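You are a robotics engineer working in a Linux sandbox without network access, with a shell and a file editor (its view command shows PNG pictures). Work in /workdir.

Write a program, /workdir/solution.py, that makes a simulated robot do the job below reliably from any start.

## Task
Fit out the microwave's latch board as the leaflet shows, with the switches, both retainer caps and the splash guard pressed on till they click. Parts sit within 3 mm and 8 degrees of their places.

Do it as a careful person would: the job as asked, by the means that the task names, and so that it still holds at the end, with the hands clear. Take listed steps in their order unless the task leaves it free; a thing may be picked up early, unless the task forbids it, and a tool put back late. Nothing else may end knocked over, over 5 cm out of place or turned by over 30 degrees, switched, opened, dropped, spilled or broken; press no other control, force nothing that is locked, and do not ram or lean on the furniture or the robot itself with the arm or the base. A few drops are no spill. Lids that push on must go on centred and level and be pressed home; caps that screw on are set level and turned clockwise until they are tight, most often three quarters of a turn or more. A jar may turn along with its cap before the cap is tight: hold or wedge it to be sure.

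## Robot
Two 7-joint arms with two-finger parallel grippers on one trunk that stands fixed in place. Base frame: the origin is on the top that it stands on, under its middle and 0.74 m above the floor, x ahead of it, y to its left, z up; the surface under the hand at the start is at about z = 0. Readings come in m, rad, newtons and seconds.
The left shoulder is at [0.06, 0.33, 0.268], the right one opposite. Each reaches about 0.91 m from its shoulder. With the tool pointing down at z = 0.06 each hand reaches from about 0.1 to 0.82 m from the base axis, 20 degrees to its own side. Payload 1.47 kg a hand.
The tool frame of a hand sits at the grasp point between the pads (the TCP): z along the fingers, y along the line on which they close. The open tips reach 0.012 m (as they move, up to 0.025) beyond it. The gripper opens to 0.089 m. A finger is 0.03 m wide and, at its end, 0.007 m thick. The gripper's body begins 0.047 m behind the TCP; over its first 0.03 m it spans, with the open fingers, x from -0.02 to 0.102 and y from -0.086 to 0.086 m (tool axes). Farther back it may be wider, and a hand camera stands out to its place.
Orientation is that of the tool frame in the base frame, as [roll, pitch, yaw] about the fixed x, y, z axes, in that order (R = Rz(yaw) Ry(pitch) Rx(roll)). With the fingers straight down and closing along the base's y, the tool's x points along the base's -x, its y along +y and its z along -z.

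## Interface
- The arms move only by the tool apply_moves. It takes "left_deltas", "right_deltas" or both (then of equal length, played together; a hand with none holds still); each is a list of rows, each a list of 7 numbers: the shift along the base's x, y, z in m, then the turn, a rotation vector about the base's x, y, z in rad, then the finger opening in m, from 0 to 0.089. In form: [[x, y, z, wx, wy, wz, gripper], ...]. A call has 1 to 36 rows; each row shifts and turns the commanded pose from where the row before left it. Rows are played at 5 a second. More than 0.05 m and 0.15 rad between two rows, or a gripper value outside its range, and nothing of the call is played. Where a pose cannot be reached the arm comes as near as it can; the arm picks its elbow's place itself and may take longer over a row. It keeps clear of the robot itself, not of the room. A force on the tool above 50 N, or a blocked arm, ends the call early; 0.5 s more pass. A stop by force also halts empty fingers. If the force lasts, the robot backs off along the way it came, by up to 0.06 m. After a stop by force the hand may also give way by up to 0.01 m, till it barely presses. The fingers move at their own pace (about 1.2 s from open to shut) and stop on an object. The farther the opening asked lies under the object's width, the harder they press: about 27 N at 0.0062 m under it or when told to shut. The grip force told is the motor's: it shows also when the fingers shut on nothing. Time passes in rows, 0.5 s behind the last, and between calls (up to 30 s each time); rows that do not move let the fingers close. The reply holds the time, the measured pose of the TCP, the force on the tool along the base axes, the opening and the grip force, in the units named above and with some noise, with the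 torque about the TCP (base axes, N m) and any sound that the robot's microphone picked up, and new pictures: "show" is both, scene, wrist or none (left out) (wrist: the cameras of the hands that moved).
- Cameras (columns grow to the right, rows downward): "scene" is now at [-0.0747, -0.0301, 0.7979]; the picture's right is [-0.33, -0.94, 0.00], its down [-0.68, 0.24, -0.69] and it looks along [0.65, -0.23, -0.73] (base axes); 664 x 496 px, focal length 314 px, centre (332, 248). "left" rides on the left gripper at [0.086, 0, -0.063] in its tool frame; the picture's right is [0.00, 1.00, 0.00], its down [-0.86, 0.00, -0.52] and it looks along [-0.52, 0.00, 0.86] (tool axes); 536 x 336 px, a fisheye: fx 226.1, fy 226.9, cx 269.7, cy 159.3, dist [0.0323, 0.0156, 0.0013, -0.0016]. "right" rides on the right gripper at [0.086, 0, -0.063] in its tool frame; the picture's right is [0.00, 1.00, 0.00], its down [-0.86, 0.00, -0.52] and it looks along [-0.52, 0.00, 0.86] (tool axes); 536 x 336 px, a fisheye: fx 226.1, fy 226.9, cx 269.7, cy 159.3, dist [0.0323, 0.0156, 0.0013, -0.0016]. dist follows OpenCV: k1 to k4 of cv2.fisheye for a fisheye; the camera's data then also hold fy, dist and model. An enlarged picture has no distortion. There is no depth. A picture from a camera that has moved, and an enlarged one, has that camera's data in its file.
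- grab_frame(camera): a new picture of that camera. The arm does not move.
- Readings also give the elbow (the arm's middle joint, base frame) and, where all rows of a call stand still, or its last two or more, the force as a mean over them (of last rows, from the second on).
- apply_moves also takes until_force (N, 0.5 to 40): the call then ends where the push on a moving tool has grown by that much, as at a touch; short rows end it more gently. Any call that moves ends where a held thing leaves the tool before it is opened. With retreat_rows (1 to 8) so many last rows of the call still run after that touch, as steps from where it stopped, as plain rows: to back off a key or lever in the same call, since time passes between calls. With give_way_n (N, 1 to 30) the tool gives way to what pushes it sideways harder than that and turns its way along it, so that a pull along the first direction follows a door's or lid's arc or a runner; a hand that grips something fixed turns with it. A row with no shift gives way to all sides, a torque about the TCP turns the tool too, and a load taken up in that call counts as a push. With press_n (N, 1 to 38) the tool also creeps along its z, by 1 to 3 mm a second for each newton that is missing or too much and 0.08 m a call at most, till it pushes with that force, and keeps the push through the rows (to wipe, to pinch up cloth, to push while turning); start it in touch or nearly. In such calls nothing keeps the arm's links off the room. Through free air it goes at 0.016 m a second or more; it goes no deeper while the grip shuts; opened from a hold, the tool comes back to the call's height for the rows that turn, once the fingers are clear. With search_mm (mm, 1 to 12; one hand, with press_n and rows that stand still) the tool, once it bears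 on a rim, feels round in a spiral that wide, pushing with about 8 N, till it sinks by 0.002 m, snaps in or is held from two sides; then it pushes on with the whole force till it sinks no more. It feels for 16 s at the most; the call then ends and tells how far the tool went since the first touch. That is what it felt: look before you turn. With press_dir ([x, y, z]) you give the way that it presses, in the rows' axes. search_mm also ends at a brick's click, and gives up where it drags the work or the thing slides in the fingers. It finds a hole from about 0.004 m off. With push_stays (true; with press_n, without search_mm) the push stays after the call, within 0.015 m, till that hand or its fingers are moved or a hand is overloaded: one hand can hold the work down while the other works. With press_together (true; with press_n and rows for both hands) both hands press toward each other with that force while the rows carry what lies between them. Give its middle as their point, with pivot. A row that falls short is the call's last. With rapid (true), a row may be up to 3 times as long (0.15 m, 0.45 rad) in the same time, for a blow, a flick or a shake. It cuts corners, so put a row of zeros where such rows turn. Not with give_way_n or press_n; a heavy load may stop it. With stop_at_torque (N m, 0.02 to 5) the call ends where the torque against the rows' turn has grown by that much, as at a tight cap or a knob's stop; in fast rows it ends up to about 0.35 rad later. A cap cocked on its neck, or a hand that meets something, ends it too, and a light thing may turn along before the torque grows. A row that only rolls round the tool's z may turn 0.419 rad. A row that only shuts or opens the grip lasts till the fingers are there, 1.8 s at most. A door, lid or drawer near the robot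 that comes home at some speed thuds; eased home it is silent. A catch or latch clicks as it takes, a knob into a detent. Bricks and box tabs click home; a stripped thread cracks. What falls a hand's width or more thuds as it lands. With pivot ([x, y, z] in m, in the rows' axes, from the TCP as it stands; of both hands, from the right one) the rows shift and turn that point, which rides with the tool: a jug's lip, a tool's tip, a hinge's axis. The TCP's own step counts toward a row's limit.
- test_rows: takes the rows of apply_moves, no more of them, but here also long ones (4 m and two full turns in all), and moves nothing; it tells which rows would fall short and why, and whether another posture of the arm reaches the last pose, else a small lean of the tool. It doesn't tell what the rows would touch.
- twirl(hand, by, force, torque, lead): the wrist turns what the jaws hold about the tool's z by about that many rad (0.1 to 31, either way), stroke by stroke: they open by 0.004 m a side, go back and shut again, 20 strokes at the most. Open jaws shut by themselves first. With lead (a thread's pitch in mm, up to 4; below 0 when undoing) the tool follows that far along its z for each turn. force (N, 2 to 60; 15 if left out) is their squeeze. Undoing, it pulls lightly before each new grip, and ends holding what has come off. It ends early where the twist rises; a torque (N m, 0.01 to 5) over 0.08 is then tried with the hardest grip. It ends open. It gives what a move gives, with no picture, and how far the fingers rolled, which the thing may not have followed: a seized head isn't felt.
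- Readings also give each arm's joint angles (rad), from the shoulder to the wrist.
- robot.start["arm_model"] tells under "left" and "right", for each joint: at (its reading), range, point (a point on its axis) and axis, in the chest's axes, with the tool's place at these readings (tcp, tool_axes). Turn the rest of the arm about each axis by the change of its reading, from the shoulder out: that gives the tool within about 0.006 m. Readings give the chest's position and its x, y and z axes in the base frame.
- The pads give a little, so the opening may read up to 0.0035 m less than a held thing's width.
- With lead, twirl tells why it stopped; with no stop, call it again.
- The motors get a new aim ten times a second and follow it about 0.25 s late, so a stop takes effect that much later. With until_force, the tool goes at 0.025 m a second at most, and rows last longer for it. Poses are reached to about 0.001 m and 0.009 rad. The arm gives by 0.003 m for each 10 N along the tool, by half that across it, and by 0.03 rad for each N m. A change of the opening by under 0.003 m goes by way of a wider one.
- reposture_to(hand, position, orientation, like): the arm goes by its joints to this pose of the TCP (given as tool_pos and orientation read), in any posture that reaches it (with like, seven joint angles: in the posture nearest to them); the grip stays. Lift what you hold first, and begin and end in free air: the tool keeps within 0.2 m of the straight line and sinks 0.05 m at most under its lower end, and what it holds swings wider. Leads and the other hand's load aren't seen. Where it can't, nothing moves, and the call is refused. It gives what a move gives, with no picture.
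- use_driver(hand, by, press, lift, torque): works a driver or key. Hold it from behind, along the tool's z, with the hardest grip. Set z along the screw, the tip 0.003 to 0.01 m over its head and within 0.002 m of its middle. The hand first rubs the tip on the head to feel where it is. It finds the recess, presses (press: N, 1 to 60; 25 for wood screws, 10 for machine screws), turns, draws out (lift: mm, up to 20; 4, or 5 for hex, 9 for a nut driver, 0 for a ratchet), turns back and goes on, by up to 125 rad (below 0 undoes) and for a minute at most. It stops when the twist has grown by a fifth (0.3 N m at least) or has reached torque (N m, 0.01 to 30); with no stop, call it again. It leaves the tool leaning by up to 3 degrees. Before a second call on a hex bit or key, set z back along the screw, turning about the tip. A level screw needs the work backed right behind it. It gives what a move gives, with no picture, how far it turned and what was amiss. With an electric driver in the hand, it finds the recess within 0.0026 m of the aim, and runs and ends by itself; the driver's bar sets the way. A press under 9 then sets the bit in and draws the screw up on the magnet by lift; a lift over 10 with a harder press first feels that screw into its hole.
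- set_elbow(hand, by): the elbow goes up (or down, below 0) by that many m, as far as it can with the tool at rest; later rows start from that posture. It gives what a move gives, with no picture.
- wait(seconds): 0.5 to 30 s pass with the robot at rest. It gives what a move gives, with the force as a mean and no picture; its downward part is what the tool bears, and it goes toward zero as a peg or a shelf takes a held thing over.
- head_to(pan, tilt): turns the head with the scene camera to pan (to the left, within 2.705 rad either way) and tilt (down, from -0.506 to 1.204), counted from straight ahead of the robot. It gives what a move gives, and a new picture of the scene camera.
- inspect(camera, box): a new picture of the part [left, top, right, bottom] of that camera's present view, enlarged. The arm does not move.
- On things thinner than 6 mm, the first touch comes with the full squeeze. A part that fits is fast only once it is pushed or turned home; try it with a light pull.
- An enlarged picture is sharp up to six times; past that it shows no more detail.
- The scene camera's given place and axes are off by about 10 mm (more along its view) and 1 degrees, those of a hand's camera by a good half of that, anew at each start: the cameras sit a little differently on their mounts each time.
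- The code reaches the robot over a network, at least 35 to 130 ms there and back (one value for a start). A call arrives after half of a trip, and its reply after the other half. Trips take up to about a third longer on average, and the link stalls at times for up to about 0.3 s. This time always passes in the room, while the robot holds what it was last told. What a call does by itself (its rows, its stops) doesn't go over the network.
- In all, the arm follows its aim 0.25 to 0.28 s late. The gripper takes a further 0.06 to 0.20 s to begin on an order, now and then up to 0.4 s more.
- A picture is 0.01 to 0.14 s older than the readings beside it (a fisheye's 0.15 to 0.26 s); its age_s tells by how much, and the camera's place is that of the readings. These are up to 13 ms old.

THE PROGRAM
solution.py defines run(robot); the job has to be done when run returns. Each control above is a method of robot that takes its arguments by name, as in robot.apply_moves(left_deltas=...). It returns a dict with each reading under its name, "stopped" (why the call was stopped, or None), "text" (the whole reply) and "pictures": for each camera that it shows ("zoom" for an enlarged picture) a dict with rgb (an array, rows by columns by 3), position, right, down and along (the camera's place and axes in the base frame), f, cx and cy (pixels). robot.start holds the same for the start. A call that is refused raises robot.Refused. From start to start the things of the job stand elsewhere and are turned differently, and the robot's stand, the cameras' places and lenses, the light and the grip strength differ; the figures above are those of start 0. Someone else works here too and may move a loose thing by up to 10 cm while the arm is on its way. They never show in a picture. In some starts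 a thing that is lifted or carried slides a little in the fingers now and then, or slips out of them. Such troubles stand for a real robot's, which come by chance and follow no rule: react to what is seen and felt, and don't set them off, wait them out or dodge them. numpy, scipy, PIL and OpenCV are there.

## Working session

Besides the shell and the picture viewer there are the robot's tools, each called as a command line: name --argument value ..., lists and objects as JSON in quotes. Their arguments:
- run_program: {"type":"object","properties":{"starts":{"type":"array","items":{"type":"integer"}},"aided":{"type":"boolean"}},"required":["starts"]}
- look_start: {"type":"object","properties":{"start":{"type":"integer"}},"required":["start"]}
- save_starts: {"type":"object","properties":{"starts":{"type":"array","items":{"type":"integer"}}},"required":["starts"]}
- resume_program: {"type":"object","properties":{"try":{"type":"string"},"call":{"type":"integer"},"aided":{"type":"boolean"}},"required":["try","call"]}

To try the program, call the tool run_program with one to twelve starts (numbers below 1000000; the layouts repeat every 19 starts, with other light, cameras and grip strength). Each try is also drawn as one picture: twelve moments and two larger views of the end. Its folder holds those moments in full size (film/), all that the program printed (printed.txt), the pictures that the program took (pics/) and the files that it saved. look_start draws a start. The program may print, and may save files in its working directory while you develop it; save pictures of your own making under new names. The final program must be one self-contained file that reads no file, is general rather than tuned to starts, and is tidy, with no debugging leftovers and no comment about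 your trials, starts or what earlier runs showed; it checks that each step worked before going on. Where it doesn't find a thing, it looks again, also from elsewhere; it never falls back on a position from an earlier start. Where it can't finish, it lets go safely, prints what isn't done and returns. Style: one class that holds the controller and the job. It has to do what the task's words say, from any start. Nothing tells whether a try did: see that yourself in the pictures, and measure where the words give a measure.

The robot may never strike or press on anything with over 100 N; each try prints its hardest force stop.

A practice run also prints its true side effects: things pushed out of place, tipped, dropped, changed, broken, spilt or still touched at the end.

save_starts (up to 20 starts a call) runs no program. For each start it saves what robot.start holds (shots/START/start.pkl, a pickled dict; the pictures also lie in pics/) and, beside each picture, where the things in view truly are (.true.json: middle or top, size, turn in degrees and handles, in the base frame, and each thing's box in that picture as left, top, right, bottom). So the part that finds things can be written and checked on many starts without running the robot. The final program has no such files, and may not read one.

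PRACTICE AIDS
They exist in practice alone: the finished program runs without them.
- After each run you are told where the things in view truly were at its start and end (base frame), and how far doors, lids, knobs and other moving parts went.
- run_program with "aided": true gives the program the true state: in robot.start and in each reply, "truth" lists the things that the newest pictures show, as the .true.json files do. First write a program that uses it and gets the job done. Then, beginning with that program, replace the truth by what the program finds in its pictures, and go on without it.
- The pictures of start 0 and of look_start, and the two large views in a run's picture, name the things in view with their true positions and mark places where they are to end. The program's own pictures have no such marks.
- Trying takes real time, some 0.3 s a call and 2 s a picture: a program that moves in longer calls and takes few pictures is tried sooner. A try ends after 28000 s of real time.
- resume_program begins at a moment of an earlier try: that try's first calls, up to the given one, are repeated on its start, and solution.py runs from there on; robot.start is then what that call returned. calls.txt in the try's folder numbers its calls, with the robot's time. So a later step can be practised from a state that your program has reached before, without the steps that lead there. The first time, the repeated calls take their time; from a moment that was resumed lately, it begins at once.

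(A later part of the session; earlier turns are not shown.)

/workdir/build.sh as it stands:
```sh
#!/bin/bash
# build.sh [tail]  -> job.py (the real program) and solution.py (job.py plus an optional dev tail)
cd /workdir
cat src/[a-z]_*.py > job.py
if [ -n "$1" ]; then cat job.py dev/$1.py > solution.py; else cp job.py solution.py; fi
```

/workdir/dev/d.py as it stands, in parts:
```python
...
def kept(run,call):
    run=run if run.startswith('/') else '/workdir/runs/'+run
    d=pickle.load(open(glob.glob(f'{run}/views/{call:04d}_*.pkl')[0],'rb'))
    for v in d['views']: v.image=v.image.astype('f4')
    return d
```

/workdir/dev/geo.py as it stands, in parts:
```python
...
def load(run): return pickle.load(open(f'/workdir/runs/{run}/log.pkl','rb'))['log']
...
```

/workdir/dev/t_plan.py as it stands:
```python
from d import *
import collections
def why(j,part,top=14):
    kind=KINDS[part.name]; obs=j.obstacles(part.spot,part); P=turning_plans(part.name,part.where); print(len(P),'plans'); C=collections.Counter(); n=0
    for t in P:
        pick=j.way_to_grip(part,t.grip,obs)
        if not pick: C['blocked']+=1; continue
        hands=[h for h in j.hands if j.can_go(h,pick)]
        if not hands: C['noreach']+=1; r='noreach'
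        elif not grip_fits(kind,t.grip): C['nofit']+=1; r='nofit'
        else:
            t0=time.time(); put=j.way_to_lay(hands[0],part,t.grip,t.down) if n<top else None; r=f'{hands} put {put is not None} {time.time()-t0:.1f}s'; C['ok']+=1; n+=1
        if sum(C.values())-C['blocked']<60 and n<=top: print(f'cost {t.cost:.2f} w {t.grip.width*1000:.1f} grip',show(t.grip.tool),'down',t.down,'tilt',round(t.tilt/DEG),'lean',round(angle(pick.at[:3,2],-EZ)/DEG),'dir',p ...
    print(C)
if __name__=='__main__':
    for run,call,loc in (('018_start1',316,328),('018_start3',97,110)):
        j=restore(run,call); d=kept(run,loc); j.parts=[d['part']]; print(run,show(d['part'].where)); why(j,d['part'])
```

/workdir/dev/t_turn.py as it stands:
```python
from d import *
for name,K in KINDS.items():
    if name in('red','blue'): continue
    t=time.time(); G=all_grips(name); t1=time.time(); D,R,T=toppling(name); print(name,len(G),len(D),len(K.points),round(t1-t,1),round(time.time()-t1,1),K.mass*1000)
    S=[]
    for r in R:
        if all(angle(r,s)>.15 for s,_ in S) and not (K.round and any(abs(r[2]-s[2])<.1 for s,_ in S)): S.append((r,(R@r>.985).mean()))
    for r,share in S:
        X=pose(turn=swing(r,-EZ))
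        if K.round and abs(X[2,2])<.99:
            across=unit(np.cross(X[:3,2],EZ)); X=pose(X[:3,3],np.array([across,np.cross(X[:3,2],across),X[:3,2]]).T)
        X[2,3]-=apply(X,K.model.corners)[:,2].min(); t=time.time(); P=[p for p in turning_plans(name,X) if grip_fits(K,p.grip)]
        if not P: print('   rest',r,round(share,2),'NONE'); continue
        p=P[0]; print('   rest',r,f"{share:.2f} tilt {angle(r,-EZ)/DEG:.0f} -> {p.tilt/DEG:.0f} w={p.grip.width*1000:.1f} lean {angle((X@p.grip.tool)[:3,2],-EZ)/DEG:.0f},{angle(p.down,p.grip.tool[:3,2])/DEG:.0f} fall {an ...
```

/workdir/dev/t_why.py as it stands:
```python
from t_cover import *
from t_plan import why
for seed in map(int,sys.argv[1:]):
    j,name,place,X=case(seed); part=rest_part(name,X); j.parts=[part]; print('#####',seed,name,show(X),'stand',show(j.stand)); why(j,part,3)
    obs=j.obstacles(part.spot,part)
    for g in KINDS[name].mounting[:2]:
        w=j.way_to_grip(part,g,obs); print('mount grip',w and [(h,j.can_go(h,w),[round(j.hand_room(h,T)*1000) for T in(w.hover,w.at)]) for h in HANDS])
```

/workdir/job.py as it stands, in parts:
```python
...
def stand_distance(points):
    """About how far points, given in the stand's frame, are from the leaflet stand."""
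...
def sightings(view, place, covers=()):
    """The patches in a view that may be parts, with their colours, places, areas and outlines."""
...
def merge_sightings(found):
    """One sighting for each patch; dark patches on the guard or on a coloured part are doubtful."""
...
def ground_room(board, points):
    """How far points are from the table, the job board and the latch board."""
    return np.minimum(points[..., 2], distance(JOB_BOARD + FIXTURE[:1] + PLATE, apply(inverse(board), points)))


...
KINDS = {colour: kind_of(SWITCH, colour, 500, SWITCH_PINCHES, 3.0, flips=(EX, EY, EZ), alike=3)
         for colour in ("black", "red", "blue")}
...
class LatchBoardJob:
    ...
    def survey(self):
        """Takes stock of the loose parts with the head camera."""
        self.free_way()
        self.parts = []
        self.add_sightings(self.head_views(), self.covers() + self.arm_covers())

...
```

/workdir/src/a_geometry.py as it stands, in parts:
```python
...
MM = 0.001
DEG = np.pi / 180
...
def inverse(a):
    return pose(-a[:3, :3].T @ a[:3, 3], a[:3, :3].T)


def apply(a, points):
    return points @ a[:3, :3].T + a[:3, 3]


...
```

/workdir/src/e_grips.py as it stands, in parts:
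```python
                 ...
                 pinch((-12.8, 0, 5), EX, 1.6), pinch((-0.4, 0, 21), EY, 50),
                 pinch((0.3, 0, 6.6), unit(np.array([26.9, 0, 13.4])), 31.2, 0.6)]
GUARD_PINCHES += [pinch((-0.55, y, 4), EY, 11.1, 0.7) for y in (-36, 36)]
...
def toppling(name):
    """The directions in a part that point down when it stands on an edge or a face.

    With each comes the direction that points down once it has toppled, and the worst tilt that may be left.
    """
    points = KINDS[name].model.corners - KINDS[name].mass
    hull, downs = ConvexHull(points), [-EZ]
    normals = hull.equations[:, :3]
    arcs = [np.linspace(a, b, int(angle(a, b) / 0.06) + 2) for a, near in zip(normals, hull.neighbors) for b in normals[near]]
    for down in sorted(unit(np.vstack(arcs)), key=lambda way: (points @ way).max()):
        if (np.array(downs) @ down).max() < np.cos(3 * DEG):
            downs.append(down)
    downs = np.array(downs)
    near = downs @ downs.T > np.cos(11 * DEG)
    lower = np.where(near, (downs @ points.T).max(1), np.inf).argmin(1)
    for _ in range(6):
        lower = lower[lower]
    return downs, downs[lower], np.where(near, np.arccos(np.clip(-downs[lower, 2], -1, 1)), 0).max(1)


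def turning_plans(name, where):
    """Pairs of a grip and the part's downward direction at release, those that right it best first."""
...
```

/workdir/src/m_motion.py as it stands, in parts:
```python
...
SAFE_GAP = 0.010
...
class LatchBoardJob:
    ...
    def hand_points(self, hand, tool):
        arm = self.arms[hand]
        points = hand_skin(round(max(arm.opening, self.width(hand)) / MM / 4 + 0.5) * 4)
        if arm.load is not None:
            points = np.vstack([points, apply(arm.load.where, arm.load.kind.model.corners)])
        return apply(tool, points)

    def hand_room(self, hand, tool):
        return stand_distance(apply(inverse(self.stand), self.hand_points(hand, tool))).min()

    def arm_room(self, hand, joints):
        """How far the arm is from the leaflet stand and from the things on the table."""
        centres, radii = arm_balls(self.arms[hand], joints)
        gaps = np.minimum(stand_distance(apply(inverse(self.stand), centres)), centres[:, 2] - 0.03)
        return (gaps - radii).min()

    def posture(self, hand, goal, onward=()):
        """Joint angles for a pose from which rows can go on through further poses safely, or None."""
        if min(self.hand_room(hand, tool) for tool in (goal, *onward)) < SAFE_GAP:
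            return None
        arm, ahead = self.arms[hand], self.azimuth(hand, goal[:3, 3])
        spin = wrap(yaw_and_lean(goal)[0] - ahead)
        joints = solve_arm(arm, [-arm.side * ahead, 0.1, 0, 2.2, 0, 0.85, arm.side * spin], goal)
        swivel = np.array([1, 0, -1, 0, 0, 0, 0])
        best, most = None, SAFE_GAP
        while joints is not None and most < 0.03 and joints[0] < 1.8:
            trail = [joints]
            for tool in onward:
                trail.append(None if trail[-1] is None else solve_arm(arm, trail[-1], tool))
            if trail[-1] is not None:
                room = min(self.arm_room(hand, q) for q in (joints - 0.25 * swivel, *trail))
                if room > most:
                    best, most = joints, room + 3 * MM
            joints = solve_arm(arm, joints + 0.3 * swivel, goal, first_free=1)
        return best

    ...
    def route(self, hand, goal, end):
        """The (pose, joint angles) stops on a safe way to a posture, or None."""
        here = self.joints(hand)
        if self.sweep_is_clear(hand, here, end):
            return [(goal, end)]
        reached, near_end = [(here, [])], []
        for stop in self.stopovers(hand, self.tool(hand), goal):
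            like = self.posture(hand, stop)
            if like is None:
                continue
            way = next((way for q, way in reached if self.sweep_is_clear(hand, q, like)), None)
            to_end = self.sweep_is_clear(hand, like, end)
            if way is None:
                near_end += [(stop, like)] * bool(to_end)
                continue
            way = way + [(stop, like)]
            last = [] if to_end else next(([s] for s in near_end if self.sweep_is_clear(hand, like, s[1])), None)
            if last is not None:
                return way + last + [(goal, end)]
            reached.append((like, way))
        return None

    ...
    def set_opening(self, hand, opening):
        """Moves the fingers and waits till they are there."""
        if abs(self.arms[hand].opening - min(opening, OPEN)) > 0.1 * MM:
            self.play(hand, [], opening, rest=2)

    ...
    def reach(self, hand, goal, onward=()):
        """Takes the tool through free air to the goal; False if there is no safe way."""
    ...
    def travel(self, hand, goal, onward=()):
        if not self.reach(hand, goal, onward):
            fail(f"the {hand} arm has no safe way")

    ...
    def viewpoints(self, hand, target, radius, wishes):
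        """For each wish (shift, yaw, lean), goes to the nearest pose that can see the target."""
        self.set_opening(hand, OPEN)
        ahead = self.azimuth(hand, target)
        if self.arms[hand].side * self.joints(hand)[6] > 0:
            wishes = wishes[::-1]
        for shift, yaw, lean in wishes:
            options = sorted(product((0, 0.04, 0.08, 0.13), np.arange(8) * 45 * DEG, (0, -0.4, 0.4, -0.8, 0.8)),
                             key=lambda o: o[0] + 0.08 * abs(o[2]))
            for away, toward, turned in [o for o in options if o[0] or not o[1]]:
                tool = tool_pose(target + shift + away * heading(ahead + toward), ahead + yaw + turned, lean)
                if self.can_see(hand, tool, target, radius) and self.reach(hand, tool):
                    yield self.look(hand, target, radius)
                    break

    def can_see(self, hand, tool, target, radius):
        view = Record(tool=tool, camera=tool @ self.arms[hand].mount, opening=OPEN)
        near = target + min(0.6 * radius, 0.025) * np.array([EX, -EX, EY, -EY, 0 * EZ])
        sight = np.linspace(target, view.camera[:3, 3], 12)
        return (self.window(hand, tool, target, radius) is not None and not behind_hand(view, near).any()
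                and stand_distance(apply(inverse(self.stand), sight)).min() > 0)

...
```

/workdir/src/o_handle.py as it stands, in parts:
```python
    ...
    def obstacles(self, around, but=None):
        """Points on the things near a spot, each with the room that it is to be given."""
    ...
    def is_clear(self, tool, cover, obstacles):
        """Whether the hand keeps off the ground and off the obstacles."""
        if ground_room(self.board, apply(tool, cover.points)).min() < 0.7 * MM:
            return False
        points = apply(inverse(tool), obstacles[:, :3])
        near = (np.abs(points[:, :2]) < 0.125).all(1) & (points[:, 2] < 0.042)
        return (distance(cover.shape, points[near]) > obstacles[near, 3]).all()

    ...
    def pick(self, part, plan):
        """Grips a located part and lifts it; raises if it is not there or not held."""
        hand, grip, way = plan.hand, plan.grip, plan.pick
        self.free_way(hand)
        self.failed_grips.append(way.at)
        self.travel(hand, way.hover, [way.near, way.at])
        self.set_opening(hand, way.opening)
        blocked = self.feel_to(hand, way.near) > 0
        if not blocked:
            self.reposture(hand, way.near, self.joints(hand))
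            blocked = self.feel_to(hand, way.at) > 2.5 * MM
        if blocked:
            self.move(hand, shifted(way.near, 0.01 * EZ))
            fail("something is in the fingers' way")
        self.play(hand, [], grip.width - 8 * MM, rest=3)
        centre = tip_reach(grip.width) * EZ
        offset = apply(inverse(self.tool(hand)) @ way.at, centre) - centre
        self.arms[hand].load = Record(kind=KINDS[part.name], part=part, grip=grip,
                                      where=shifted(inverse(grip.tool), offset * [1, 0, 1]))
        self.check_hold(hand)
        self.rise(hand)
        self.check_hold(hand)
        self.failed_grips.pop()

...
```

```bash
cd /workdir && python - <<'E'
def sub(f,a,b,n=1):
    s=open(f).read(); assert s.count(a)>=1,(f,a); open(f,'w').write(s.replace(a,b) if n==0 else s.replace(a,b,n))
m='src/m_motion.py'
sub(m,'''        if min(self.hand_room(hand, tool) for tool in (goal, *onward)) < SAFE_GAP:
            return None
''','')
sub(m,'''            like = self.posture(hand, stop)
            if like is None:
                continue''','''            like = self.posture(hand, stop) if self.hand_room(hand, stop) > SAFE_GAP else None
            if like is None:
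                continue''')
sub(m,'''if self.can_see(hand, tool, target, radius) and self.reach(hand, tool):''','''if (self.can_see(hand, tool, target, radius) and self.hand_room(hand, tool) > SAFE_GAP
                        and self.reach(hand, tool)):''')
o='src/o_handle.py'
sub(o,'''        """Whether the hand keeps off the ground and off the obstacles."""
        if ground_room(self.board, apply(tool, cover.points)).min() < 0.7 * MM:
            return False
''','''        """Whether the hand keeps off the ground, the leaflet stand and the obstacles."""
        points = apply(tool, cover.points)
        if ground_room(self.board, points).min() < 0.7 * MM or self.stand_room(points).min() < 6 * MM:
            return False
''')
sub(m,'''    def hand_room(self, hand, tool):
        return stand_distance(apply(inverse(self.stand), self.hand_points(hand, tool))).min()
''','''    def stand_room(self, points):
        return stand_distance(apply(inverse(self.stand), points))

    def hand_room(self, hand, tool):
        return self.stand_room(self.hand_points(hand, tool)).min()
''')
sub(m,'''np.minimum(stand_distance(apply(inverse(self.stand), centres)), centres''','''np.minimum(self.stand_room(centres), centres''')
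sub(m,'''and stand_distance(apply(inverse(self.stand), sight)).min() > 0)''','''and self.stand_room(sight).min() > 0)''')
sub(o,'''        self.travel(hand, way.hover, [way.near, way.at])
        self.set_opening(hand, way.opening)
''','''        self.set_opening(hand, way.opening)
        self.travel(hand, way.hover, [way.near, way.at])
''')
E
./build.sh trace; cd dev; python t_plan.py 2>&1 | grep -v noreach\$ | cut -c1-170 | head -30; python t_cover.py 12 188; python t_why.py 188 | cut -c1-170 | awk 'NR<8||/Counter|mount|###/'
```

```text
018_start1 [528.5   0.1  20.3 179.8 -49.6  -0.8]
890 plans
Counter({'noreach': 288, 'blocked': 279, 'nofit': 279, 'ok': 44})
018_start3 [ 280.1  238.7    8.   110.5  -89.8 -132.9]
936 plans
cost 0.77 w 36.8 grip [ 21.6   4.4  13.9   0.  -80.    0. ] down [-0.62  0.   -0.78] tilt 0 lean 10 dir [-0.16  0.07 -0.99] ['right'] put True 0.1s
cost 0.83 w 36.8 grip [ 23.6   4.4  13.6   0.  -80.    0. ] down [-0.62  0.   -0.78] tilt 0 lean 10 dir [-0.16  0.07 -0.99] ['right'] put True 0.1s
cost 1.64 w 10.1 grip [ 29.6 -14.    5.   90.    0.  -80. ] down [-0.73  0.   -0.68] tilt 0 lean 10 dir [-0.06 -0.16 -0.99] ['left'] put True 0.1s
cost 1.64 w 10.1 grip [ 29.6 -14.    5.  -90.    0.  100. ] down [-0.73  0.   -0.68] tilt 0 lean 10 dir [-0.06 -0.16 -0.99] ['left', 'right'] put True 0.1s
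cost 1.73 w 10.1 grip [ 31.6  -4.    5.   90.    0.  -70. ] down [-0.73  0.   -0.68] tilt 0 lean 20 dir [-0.13 -0.31 -0.94] ['left'] put True 0.1s
cost 1.73 w 10.1 grip [ 31.6  -4.    5.  -90.    0.  110. ] down [-0.73  0.   -0.68] tilt 0 lean 20 dir [-0.13 -0.31 -0.94] ['left'] put True 0.1s
cost 1.80 w 10.1 grip [ 31.9   0.5   5.   90.    0.  -60. ] down [-0.73  0.   -0.68] tilt 0 lean 30 dir [-0.19 -0.46 -0.87] ['left'] put True 0.1s
cost 1.80 w 10.1 grip [ 31.9   0.5   5.  -90.    0.  120. ] down [-0.73  0.   -0.68] tilt 0 lean 30 dir [-0.19 -0.46 -0.87] ['left'] put True 0.1s
cost 1.89 w 10.1 grip [ 31.4  -6.    5.   90.    0.  -50. ] down [-0.73  0.   -0.68] tilt 0 lean 40 dir [-0.24 -0.59 -0.77] ['left'] put True 0.1s
cost 1.89 w 10.1 grip [ 31.4   5.    5.   90.    0.  -50. ] down [-0.73  0.   -0.68] tilt 0 lean 40 dir [-0.24 -0.59 -0.77] ['left'] put True 0.1s
cost 2.02 w 10.1 grip [ 30.2  -1.6   5.   90.    0.  -40. ] down [-0.73  0.   -0.68] tilt 0 lean 50 dir [-0.29 -0.71 -0.65] ['left'] put True 0.1s
cost 2.48 w 10.1 grip [ 27.3   5.9   5.   90.    0.  -40. ] down [-0.33 -0.94  0.  ] tilt 90 lean 50 dir [-0.29 -0.71 -0.65] ['left'] put True 0.1s
cost 2.51 w 10.1 grip [ 28.9   7.8   5.   90.    0.  -40. ] down [-0.27 -0.96  0.  ] tilt 90 lean 50 dir [-0.29 -0.71 -0.65] ['left'] put True 0.1s
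cost 2.51 w 10.1 grip [ 29.9   3.7   5.   90.    0.  -50. ] down [-0.39 -0.92  0.  ] tilt 90 lean 40 dir [-0.24 -0.59 -0.77] ['left'] put True 0.1s
Counter({'blocked': 884, 'ok': 52})
12 blue T18 M 3s [-89.3 162.1 -30.    0.    0.  -97. ] tilt 0 [ 0.4  -0.26]
188 yellow T14 M 4s [-70.1 216.5 -10.3 161.1  -9.8  45. ] tilt 159 [0.35 0.04]
2 cases; failed 0 turns [0 2] mean time 3.3
##### 188 yellow [281.9 256.5  19.7 161.1  -9.8  45. ] stand [254.5  -5.    0.    0.    0.    0. ]
736 plans
cost 1.53 w 14.1 grip [  0.   17.1 -14.8   0.   70.  -90. ] down [ 0.   -0.92 -0.39] tilt 0 lean 52 dir [-0.48  0.63 -0.62] ['right'] put True 0.3s
cost 1.91 w 14.1 grip [  0.   12.8 -16.    0.   70.  -90. ] down [ 0.   -0.92 -0.39] tilt 0 lean 52 dir [-0.48  0.63 -0.62] ['right'] put True 0.3s
cost 1.96 w 14.1 grip [  0.   15.2 -16.8   0.   70.  -90. ] down [ 0.   -0.92 -0.39] tilt 0 lean 52 dir [-0.48  0.63 -0.62] ['right'] put True 0.3s
Counter({'blocked': 505, 'noreach': 111, 'ok': 64, 'nofit': 56})
mount grip None
mount grip None
```

```bash
cd /workdir && sed -i 's|pinch((0.3, 0, 6.6), unit(np.array(\[26.9, 0, 13.4\])), 31.2, 0.6)|pinch((0, 0, 7.65), unit(np.array([27.2, 0, 14.7])), 30.9, 0.6)|' src/e_grips.py && ./build.sh trace && cd dev && sed -i 's/if sum(C.values())-C\[.blocked.\]<60 and n<=top:/if n<=top and (sum(C.values())-C["blocked"]<6 or r[0]=="["):/' t_plan.py && python t_plan.py 2>&1 | cut -c1-170 | head -24
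```

```text
018_start1 [528.5   0.1  20.3 179.8 -49.6  -0.8]
888 plans
cost 0.74 w 50.0 grip [ 20.9   0.   15.5 180.   70.    0. ] down [-0.48  0.   -0.88] tilt 0 lean 60 dir [-0.87  0.01 -0.49] noreach
cost 0.80 w 50.0 grip [ 22.8   0.   16.1 180.   70.    0. ] down [-0.48  0.   -0.88] tilt 0 lean 60 dir [-0.87  0.01 -0.49] noreach
cost 1.02 w 2.7 grip [ 27.2  -0.   13.6  90.    0.  -90. ] down [-0.54  0.   -0.84] tilt 0 lean 40 dir [-0.65  0.01 -0.76] noreach
cost 1.02 w 2.7 grip [ 27.2   0.   13.6 -90.    0.   90. ] down [-0.54  0.   -0.84] tilt 0 lean 40 dir [-0.65  0.01 -0.76] noreach
cost 1.03 w 2.7 grip [ 26.9   3.2  13.6  90.    0.  -80. ] down [-0.54  0.   -0.84] tilt 0 lean 41 dir [-0.64  0.18 -0.75] noreach
cost 2.65 w 11.1 grip [ 12.3 -36.  -14.    0.   70.  180. ] down [-0.96 -0.27  0.  ] tilt 90 lean 20 dir [-0.35  0.   -0.94] ['left', 'right'] put True 0.1s
cost 2.65 w 11.1 grip [ 12.3  36.  -14.    0.   70.  180. ] down [-0.96 -0.27  0.  ] tilt 90 lean 20 dir [-0.35  0.   -0.94] ['left', 'right'] put True 0.1s
cost 2.65 w 11.1 grip [ 12.3 -36.  -14.    0.  -70.    0. ] down [-0.96 -0.27  0.  ] tilt 90 lean 20 dir [-0.35  0.   -0.94] ['left', 'right'] put True 0.1s
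cost 2.65 w 11.1 grip [ 12.3  36.  -14.    0.  -70.    0. ] down [-0.96 -0.27  0.  ] tilt 90 lean 20 dir [-0.35  0.   -0.94] ['left', 'right'] put True 0.1s
cost 2.70 w 11.1 grip [ 14.6 -36.  -14.8   0.  -70.    0. ] down [-0.96 -0.27  0.  ] tilt 90 lean 20 dir [-0.35  0.   -0.94] ['left', 'right'] put True 0.1s
cost 2.70 w 11.1 grip [ 14.6 -36.  -14.8   0.   70.  180. ] down [-0.96 -0.27  0.  ] tilt 90 lean 20 dir [-0.35  0.   -0.94] ['left', 'right'] put True 0.1s
cost 2.70 w 11.1 grip [ 14.6  36.  -14.8   0.  -70.    0. ] down [-0.96 -0.27  0.  ] tilt 90 lean 20 dir [-0.35  0.   -0.94] ['left', 'right'] put True 0.1s
cost 2.70 w 11.1 grip [ 14.6  36.  -14.8   0.   70.  180. ] down [-0.96 -0.27  0.  ] tilt 90 lean 20 dir [-0.35  0.   -0.94] ['left', 'right'] put True 0.1s
cost 2.71 w 11.1 grip [ 11.1 -36.  -17.2   0.  -60.    0. ] down [-0.96 -0.27  0.  ] tilt 90 lean 10 dir [-0.18  0.   -0.98] ['left', 'right'] put True 0.1s
cost 2.71 w 11.1 grip [ 11.1 -36.  -17.2   0.   60.  180. ] down [-0.96 -0.27  0.  ] tilt 90 lean 10 dir [-0.18  0.   -0.98] ['left', 'right'] put True 0.1s
cost 2.71 w 11.1 grip [ 11.1  36.  -17.2   0.  -60.    0. ] down [-0.96 -0.27  0.  ] tilt 90 lean 10 dir [-0.18  0.   -0.98] ['left', 'right'] put True 0.2s
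cost 2.71 w 11.1 grip [ 11.1  36.  -17.2   0.   60.  180. ] down [-0.96 -0.27  0.  ] tilt 90 lean 10 dir [-0.18  0.   -0.98] ['left', 'right'] put True 0.1s
cost 2.75 w 11.1 grip [  7.3 -36.  -18.9   0.  -50.    0. ] down [-0.96 -0.27  0.  ] tilt 90 lean 0 dir [-0.01 -0.   -1.  ] ['left', 'right'] put True 0.5s
cost 2.75 w 11.1 grip [  7.3 -36.  -18.9   0.   50.  180. ] down [-0.96 -0.27  0.  ] tilt 90 lean 0 dir [-0.01 -0.   -1.  ] ['left', 'right'] put True 0.4s
Counter({'noreach': 288, 'nofit': 279, 'blocked': 277, 'ok': 44})
018_start3 [ 280.1  238.7    8.   110.5  -89.8 -132.9]
936 plans
```

```bash
cd /workdir && python - <<'E'
def sub(f,a,b,n=1):
    s=open(f).read(); assert s.count(a)>=1,(f,a); open(f,'w').write(s.replace(a,b) if n==0 else s.replace(a,b,n))
sub('src/e_grips.py','''    downs = np.array(downs)
    near = downs @ downs.T > np.cos(11 * DEG)
    lower = np.where(near, (downs @ points.T).max(1), np.inf).argmin(1)
    for _ in range(6):
        lower = lower[lower]
    return downs, downs[lower], np.where(near, np.arccos(np.clip(-downs[lower, 2], -1, 1)), 0).max(1)
''','''    downs = np.array(downs)
    heights, near = (downs @ points.T).max(1), downs @ downs.T > np.cos(11 * DEG)
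    lower = np.where(near, heights, np.inf).argmin(1)
    for _ in range(6):
        lower = lower[lower]
    tilts = np.where(near, np.arccos(np.clip(-downs[lower, 2], -1, 1)), 0).max(1)
    gentle = heights - heights[lower] < 0.012
    return downs[gentle], downs[lower][gentle], tilts[gentle]
''')
E
./build.sh trace && cd dev && python t_plan.py 2>&1 | cut -c1-170 | head -14; python t_turn.py
```

```text
018_start1 [528.5   0.1  20.3 179.8 -49.6  -0.8]
888 plans
cost 0.74 w 50.0 grip [ 20.9   0.   15.5 180.   70.    0. ] down [-0.48  0.   -0.88] tilt 0 lean 60 dir [-0.87  0.01 -0.49] noreach
cost 0.80 w 50.0 grip [ 22.8   0.   16.1 180.   70.    0. ] down [-0.48  0.   -0.88] tilt 0 lean 60 dir [-0.87  0.01 -0.49] noreach
cost 1.02 w 2.7 grip [ 27.2  -0.   13.6  90.    0.  -90. ] down [-0.54  0.   -0.84] tilt 0 lean 40 dir [-0.65  0.01 -0.76] noreach
cost 1.02 w 2.7 grip [ 27.2   0.   13.6 -90.    0.   90. ] down [-0.54  0.   -0.84] tilt 0 lean 40 dir [-0.65  0.01 -0.76] noreach
cost 1.03 w 2.7 grip [ 26.9   3.2  13.6  90.    0.  -80. ] down [-0.54  0.   -0.84] tilt 0 lean 41 dir [-0.64  0.18 -0.75] noreach
cost 3.18 w 11.1 grip [ 12.3 -36.  -14.    0.   70.  180. ] down [-1.    0.08  0.  ] tilt 130 lean 20 dir [-0.35  0.   -0.94] ['left', 'right'] put True 0.1s
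cost 3.18 w 11.1 grip [ 12.3  36.  -14.    0.   70.  180. ] down [-1.   -0.08  0.  ] tilt 130 lean 20 dir [-0.35  0.   -0.94] ['left', 'right'] put True 0.1s
cost 3.18 w 11.1 grip [ 12.3 -36.  -14.    0.  -70.    0. ] down [-1.    0.08  0.  ] tilt 130 lean 20 dir [-0.35  0.   -0.94] ['left', 'right'] put True 0.1s
cost 3.18 w 11.1 grip [ 12.3  36.  -14.    0.  -70.    0. ] down [-1.   -0.08  0.  ] tilt 130 lean 20 dir [-0.35  0.   -0.94] ['left', 'right'] put True 0.1s
cost 3.23 w 11.1 grip [ 14.6 -36.  -14.8   0.   70.  180. ] down [-1.   -0.08  0.  ] tilt 130 lean 20 dir [-0.35  0.   -0.94] ['left', 'right'] put True 0.1s
cost 3.23 w 11.1 grip [ 14.6  36.  -14.8   0.   70.  180. ] down [-1.   -0.08  0.  ] tilt 130 lean 20 dir [-0.35  0.   -0.94] ['left', 'right'] put True 0.1s
cost 3.23 w 11.1 grip [ 14.6 -36.  -14.8   0.  -70.    0. ] down [-1.   -0.08  0.  ] tilt 130 lean 20 dir [-0.35  0.   -0.94] ['left', 'right'] put True 0.1s
black 15120 335 730 1.1 0.1 [-0.    0.    5.05]
   rest [-0. -0. -1.] 0.28 tilt 0 -> 0 w=17.9 lean 0,0 fall 0 side 0.00 weak 0.12 n=199 t=0.4
   rest [0. 0. 1.] 0.28 tilt 180 -> 90 w=17.9 lean 40,40 fall 10 side 0.00 weak 0.22 n=199 t=0.4
   rest [-1. -0.  0.] 0.17 tilt 90 -> 0 w=36.8 lean 60,0 fall 30 side 0.00 weak 0.10 n=930 t=1.5
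   rest [ 0.99 -0.13  0.  ] 0.19 tilt 90 -> 0 w=36.8 lean 60,4 fall 26 side 0.00 weak 0.15 n=1135 t=1.9
   rest [ 0. -1.  0.] 0.07 tilt 90 -> 0 w=17.9 lean 40,23 fall 27 side 0.00 weak 0.00 n=2716 t=4.2
   rest [-0.  1. -0.] 0.01 tilt 90 -> 0 w=17.9 lean 40,19 fall 31 side 0.00 weak 0.00 n=3678 t=5.4
yellow 9720 496 672 1.3 0.3 [ -1.54 -11.7    4.27]
   rest [-0. -0. -1.] 0.32 tilt 0 -> 0 w=14.1 lean 0,0 fall 0 side 0.00 weak 0.12 n=122 t=0.6
   rest [-0.01 -0.04  1.  ] 0.31 tilt 178 -> 90 w=14.1 lean 48,40 fall 0 side 0.00 weak 0.22 n=100 t=0.5
   rest [ 0.99 -0.1   0.  ] 0.17 tilt 90 -> 0 w=6.2 lean 21,47 fall 23 side 0.04 weak 0.68 n=142 t=0.7
   rest [-0.95  0.31 -0.  ] 0.16 tilt 90 -> 0 w=8.5 lean 22,53 fall 39 side 0.78 weak 0.00 n=261 t=0.6
   rest [ 0. -1.  0.] 0.04 tilt 90 -> 0 w=14.1 lean 30,37 fall 23 side 0.00 weak 0.00 n=1357 t=2.4
green 7560 183 880 0.7 0.1 [-1.91  0.    4.1 ]
   rest [-0. -0. -1.] 0.31 tilt 0 -> 0 w=14.1 lean 0,0 fall 0 side 0.00 weak 0.12 n=64 t=0.3
   rest [-0.  0.  1.] 0.32 tilt 180 -> 90 w=74.0 lean 60,25 fall 5 side 0.00 weak 0.22 n=122 t=0.3
   rest [ 1.    0.08 -0.  ] 0.20 tilt 90 -> 90 w=9.5 lean 35,45 fall 5 side 0.00 weak 0.15 n=208 t=0.4
   rest [-1.  0.  0.] 0.10 tilt 90 -> 0 w=74.0 lean 40,22 fall 28 side 0.00 weak 0.05 n=894 t=1.5
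   rest [ 0. -1.  0.] 0.04 tilt 90 -> 0 w=18.8 lean 40,34 fall 16 side 0.00 weak 0.00 n=1233 t=2.2
   rest [-0.  1.  0.] 0.04 tilt 90 -> 0 w=18.8 lean 40,34 fall 16 side 0.00 weak 0.00 n=1233 t=2.3
cap 10800 839 253 1.1 0.3 [-0.    0.    5.11]
   rest [-0. -0. -1.] 0.23 tilt 0 -> 0 w=14.8 lean 0,0 fall 0 side 0.00 weak 0.12 n=308 t=0.7
   rest [ 0. -0.  1.] 0.31 tilt 180 -> 90 w=14.8 lean 60,8 fall 23 side 0.02 weak 0.22 n=468 t=0.6
   rest [-0.2  -0.98 -0.  ] 0.03 tilt 90 -> 0 w=14.8 lean 0,60 fall 30 side 0.10 weak 0.15 n=172 t=0.3
guard 8640 180 2070 0.7 0.1 [-1.26  0.   13.71]
   rest [-0. -0. -1.] 0.17 tilt 0 -> 0 w=27.2 lean 0,0 fall 0 side 0.00 weak 0.00 n=293 t=2.4
   rest [-0.77 -0.    0.64] 0.22 tilt 130 -> 0 w=2.7 lean 40,57 fall 33 side 0.84 weak 0.05 n=194 t=3.2
   rest [ 0.74 -0.    0.67] 0.18 tilt 132 -> 130 w=1.6 lean 48,23 fall 27 side 0.39 weak 0.05 n=100 t=2.9
   rest [-1.  0.  0.] 0.08 tilt 90 -> 0 w=50.0 lean 10,59 fall 21 side 0.00 weak 0.10 n=100 t=2.7
   rest [ 0.82  0.   -0.58] 0.18 tilt 55 -> 0 w=50.0 lean 25,21 fall 9 side 0.00 weak 0.22 n=49 t=1.8
   rest [-0.  0.  1.] 0.16 tilt 180 -> 130 w=1.6 lean 0,23 fall 27 side 0.39 weak 0.05 n=468 t=3.8
   rest [1. 0. 0.] 0.02 tilt 90 -> 0 w=50.0 lean 20,57 fall 13 side 0.00 weak 0.22 n=14 t=2.1
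```

```bash
cd /workdir && cat > dev/t_jump.py <<'E'
import pickle,glob,sys,numpy as np
for run in sorted(r for a in sys.argv[1:] for r in glob.glob(f'/workdir/runs/{a}*')):
    try: L=pickle.load(open(run+'/log.pkl','rb'))
    except Exception: continue
    last={}; print('##',run[-12:])
    for n,(name,k,o) in enumerate(L):
        T=o.get('truth')
        if not T: continue
        T=T['things'] if isinstance(T,dict) else T
        for t in T:
            if 'latch' not in t['name']: continue
            c=np.r_[np.array(t['centre'])*1000,t['yaw']]
            if t['name'] in last and np.abs(c-last[t['name']]).max()>1.5: print(n,t['name'],last[t['name']],c)
            last.setdefault(t['name'],c)
            if np.abs(c-last[t['name']]).max()>1.5: last[t['name']]=c
E
python dev/t_jump.py 016 018; grep -h -B6 -A8 "not between\|in the fingers' way\|slid" runs/018_start[45689]/printed.txt | grep -v "^      #" | grep -E "search|not between|way|slid|load" | cut -c1-150
```

```text
## /016_start18
## s/016_start4
## s/018_start0
## s/018_start1
## s/018_start2
## s/018_start3
## s/018_start4
## s/018_start5
## s/018_start6
## s/018_start7
## s/018_start8
## s/018_start9
[ 41  125s]   search black 3 [  52.3 -157.1  -18.    -0.     0.   -56.1] merit 0.82 lead 0.07
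[ 41  127s]   search cap 3 [  54.9 -156.4  -11.6  -60.5    0.   -56.1] merit 0.36 lead 0.02
[ 51  147s]   load black w 9.8 held [-2.1 -1.  28.7] seen-held [-0.5 -0.1  3.3 -2.1  0.   1.1] support 0.29
black: it has slid in the fingers
[ 66  172s]   search black 3 [-15.1 -70.5   1.9   0.1   0.5  -0.1] merit 0.81 lead 0.06
[ 66  174s]   search cap 3 [ -14.3  -58.    15.  -117.1   -0.   179.2] merit 0.40 lead 0.04
black: it is not between the fingers
[ 88  217s]   search black 3 [-14.9 -70.3   2.    0.2   0.7  -0.7] merit 0.80 lead 0.06
[ 88  219s]   search cap 3 [ -16.8  -72.9   15.9 -140.6   -0.  -143.1] merit 0.39 lead 0.01
[ 97  241s]   search yellow 3 [ -17.7 -156.1  -18.     0.     0.     0. ] merit 0.84 lead 0.34
[106  265s]   search guard 3 [113.4   0.  -18.2   0.    0.    0. ] merit 0.84 lead 0.11
[323  763s]   search cap 3 [199.3 -92.6 -29.9   0.    0.  -12. ] merit 0.77 lead 0.07
cap: it is not between the fingers
[345  807s]   search cap 3 [201.  -88.1 -29.9   0.   -0.  158. ] merit 0.80 lead 0.09
[355  830s]   load cap w 14.8 held [ 0.   0.  28.1] seen-held [ 0.1 -0.2 -0.  -1.6 -1.5 -0.5] support 0.64
[415  976s]   search guard 3 [113.4   0.1 -18.2   0.    0.    0.1] merit 0.83 lead 0.12
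guard: it is not between the fingers
[437 1021s]   search guard 3 [119.6   0.2 -13.3  -0.4  55.9  -1. ] merit 0.78 lead 0.21
[464 1085s]   search guard 3 [100.9  86.8 -18.2   0.    0.   15.3] merit 0.83 lead 0.11
[ 75  188s]   search red 3 [ 131.1 -278.3  -30.     0.     0.   -19.1] merit 0.82 lead 0.07
red: it is not between the fingers
[ 97  231s]   search red 3 [  63.9 -290.5  -30.    -0.     0.   -39.4] merit 0.88 lead 0.08
[107  257s]   load red w 17.7 held [-2.  -1.  27.8] seen-held [ 0.1  1.6  2.   1.4 -0.   0.3] support 0.63
```

```bash
cd /workdir/dev && cat > t_cov.py <<'E'
from d import *
for run in sorted(glob.glob('/workdir/runs/018_start*')):
    out=[]
    for f in sorted(glob.glob(run+'/views/*survey.pkl'))[:14]:
        d=kept(run,int(f.split('/')[-1][:4])); place=Record(board=d['board'],stand=d['stand'],table_edge=d['table_edge'])
        if not d['mounted']: continue
        cov=[(KINDS[p.name].bounds,p.where) for p in d['mounted'] if KINDS[p.name].colour=='black']
        S=merge_sightings([s for v in d['views'] for s in sightings(v,place,cov)])
        for s in S:
            p=apply(inverse(d['board']),s.spot)*1000
            if s.colour in('black','grey') and abs(p[0])<55 and abs(p[1])<120: out.append(f"{f.split('/')[-1][:4]}/{len(d['mounted'])}:{s.colour}{'?'*s.doubtful}({p[0]:.0f},{p[1]:.0f}){s.area*1e6:.0f}")
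    print(run[-6:],' '.join(out))
E
python t_cov.py
```

```text
start0 
start1 0285/6:black(-24,67)62 0319/7:black(-24,65)62 0331/7:black(-24,66)66 0343/7:black(-24,63)70 0355/7:black(-24,64)77 0379/7:black(-24,66)75 0391/7:black(-24,65)75
start2 
start3 
start4 
start5 
start6 
start7 0137/3:black(-24,63)109 0158/3:black?(-24,61)145 0194/4:black(-24,62)123 0230/5:black(-24,55)82 0230/5:black?(8,34)70 0267/6:black(-24,58)105 0267/6:black?(8,34)70 0293/6:black?(-24,63)125 0293/6:black?(8,34)70 0321/6:black?(-24,61)130 0321/6:black?(8,34)70 0362/7:black(-25,62)140
start8 0345/5:black(21,-40)156
start9 
```

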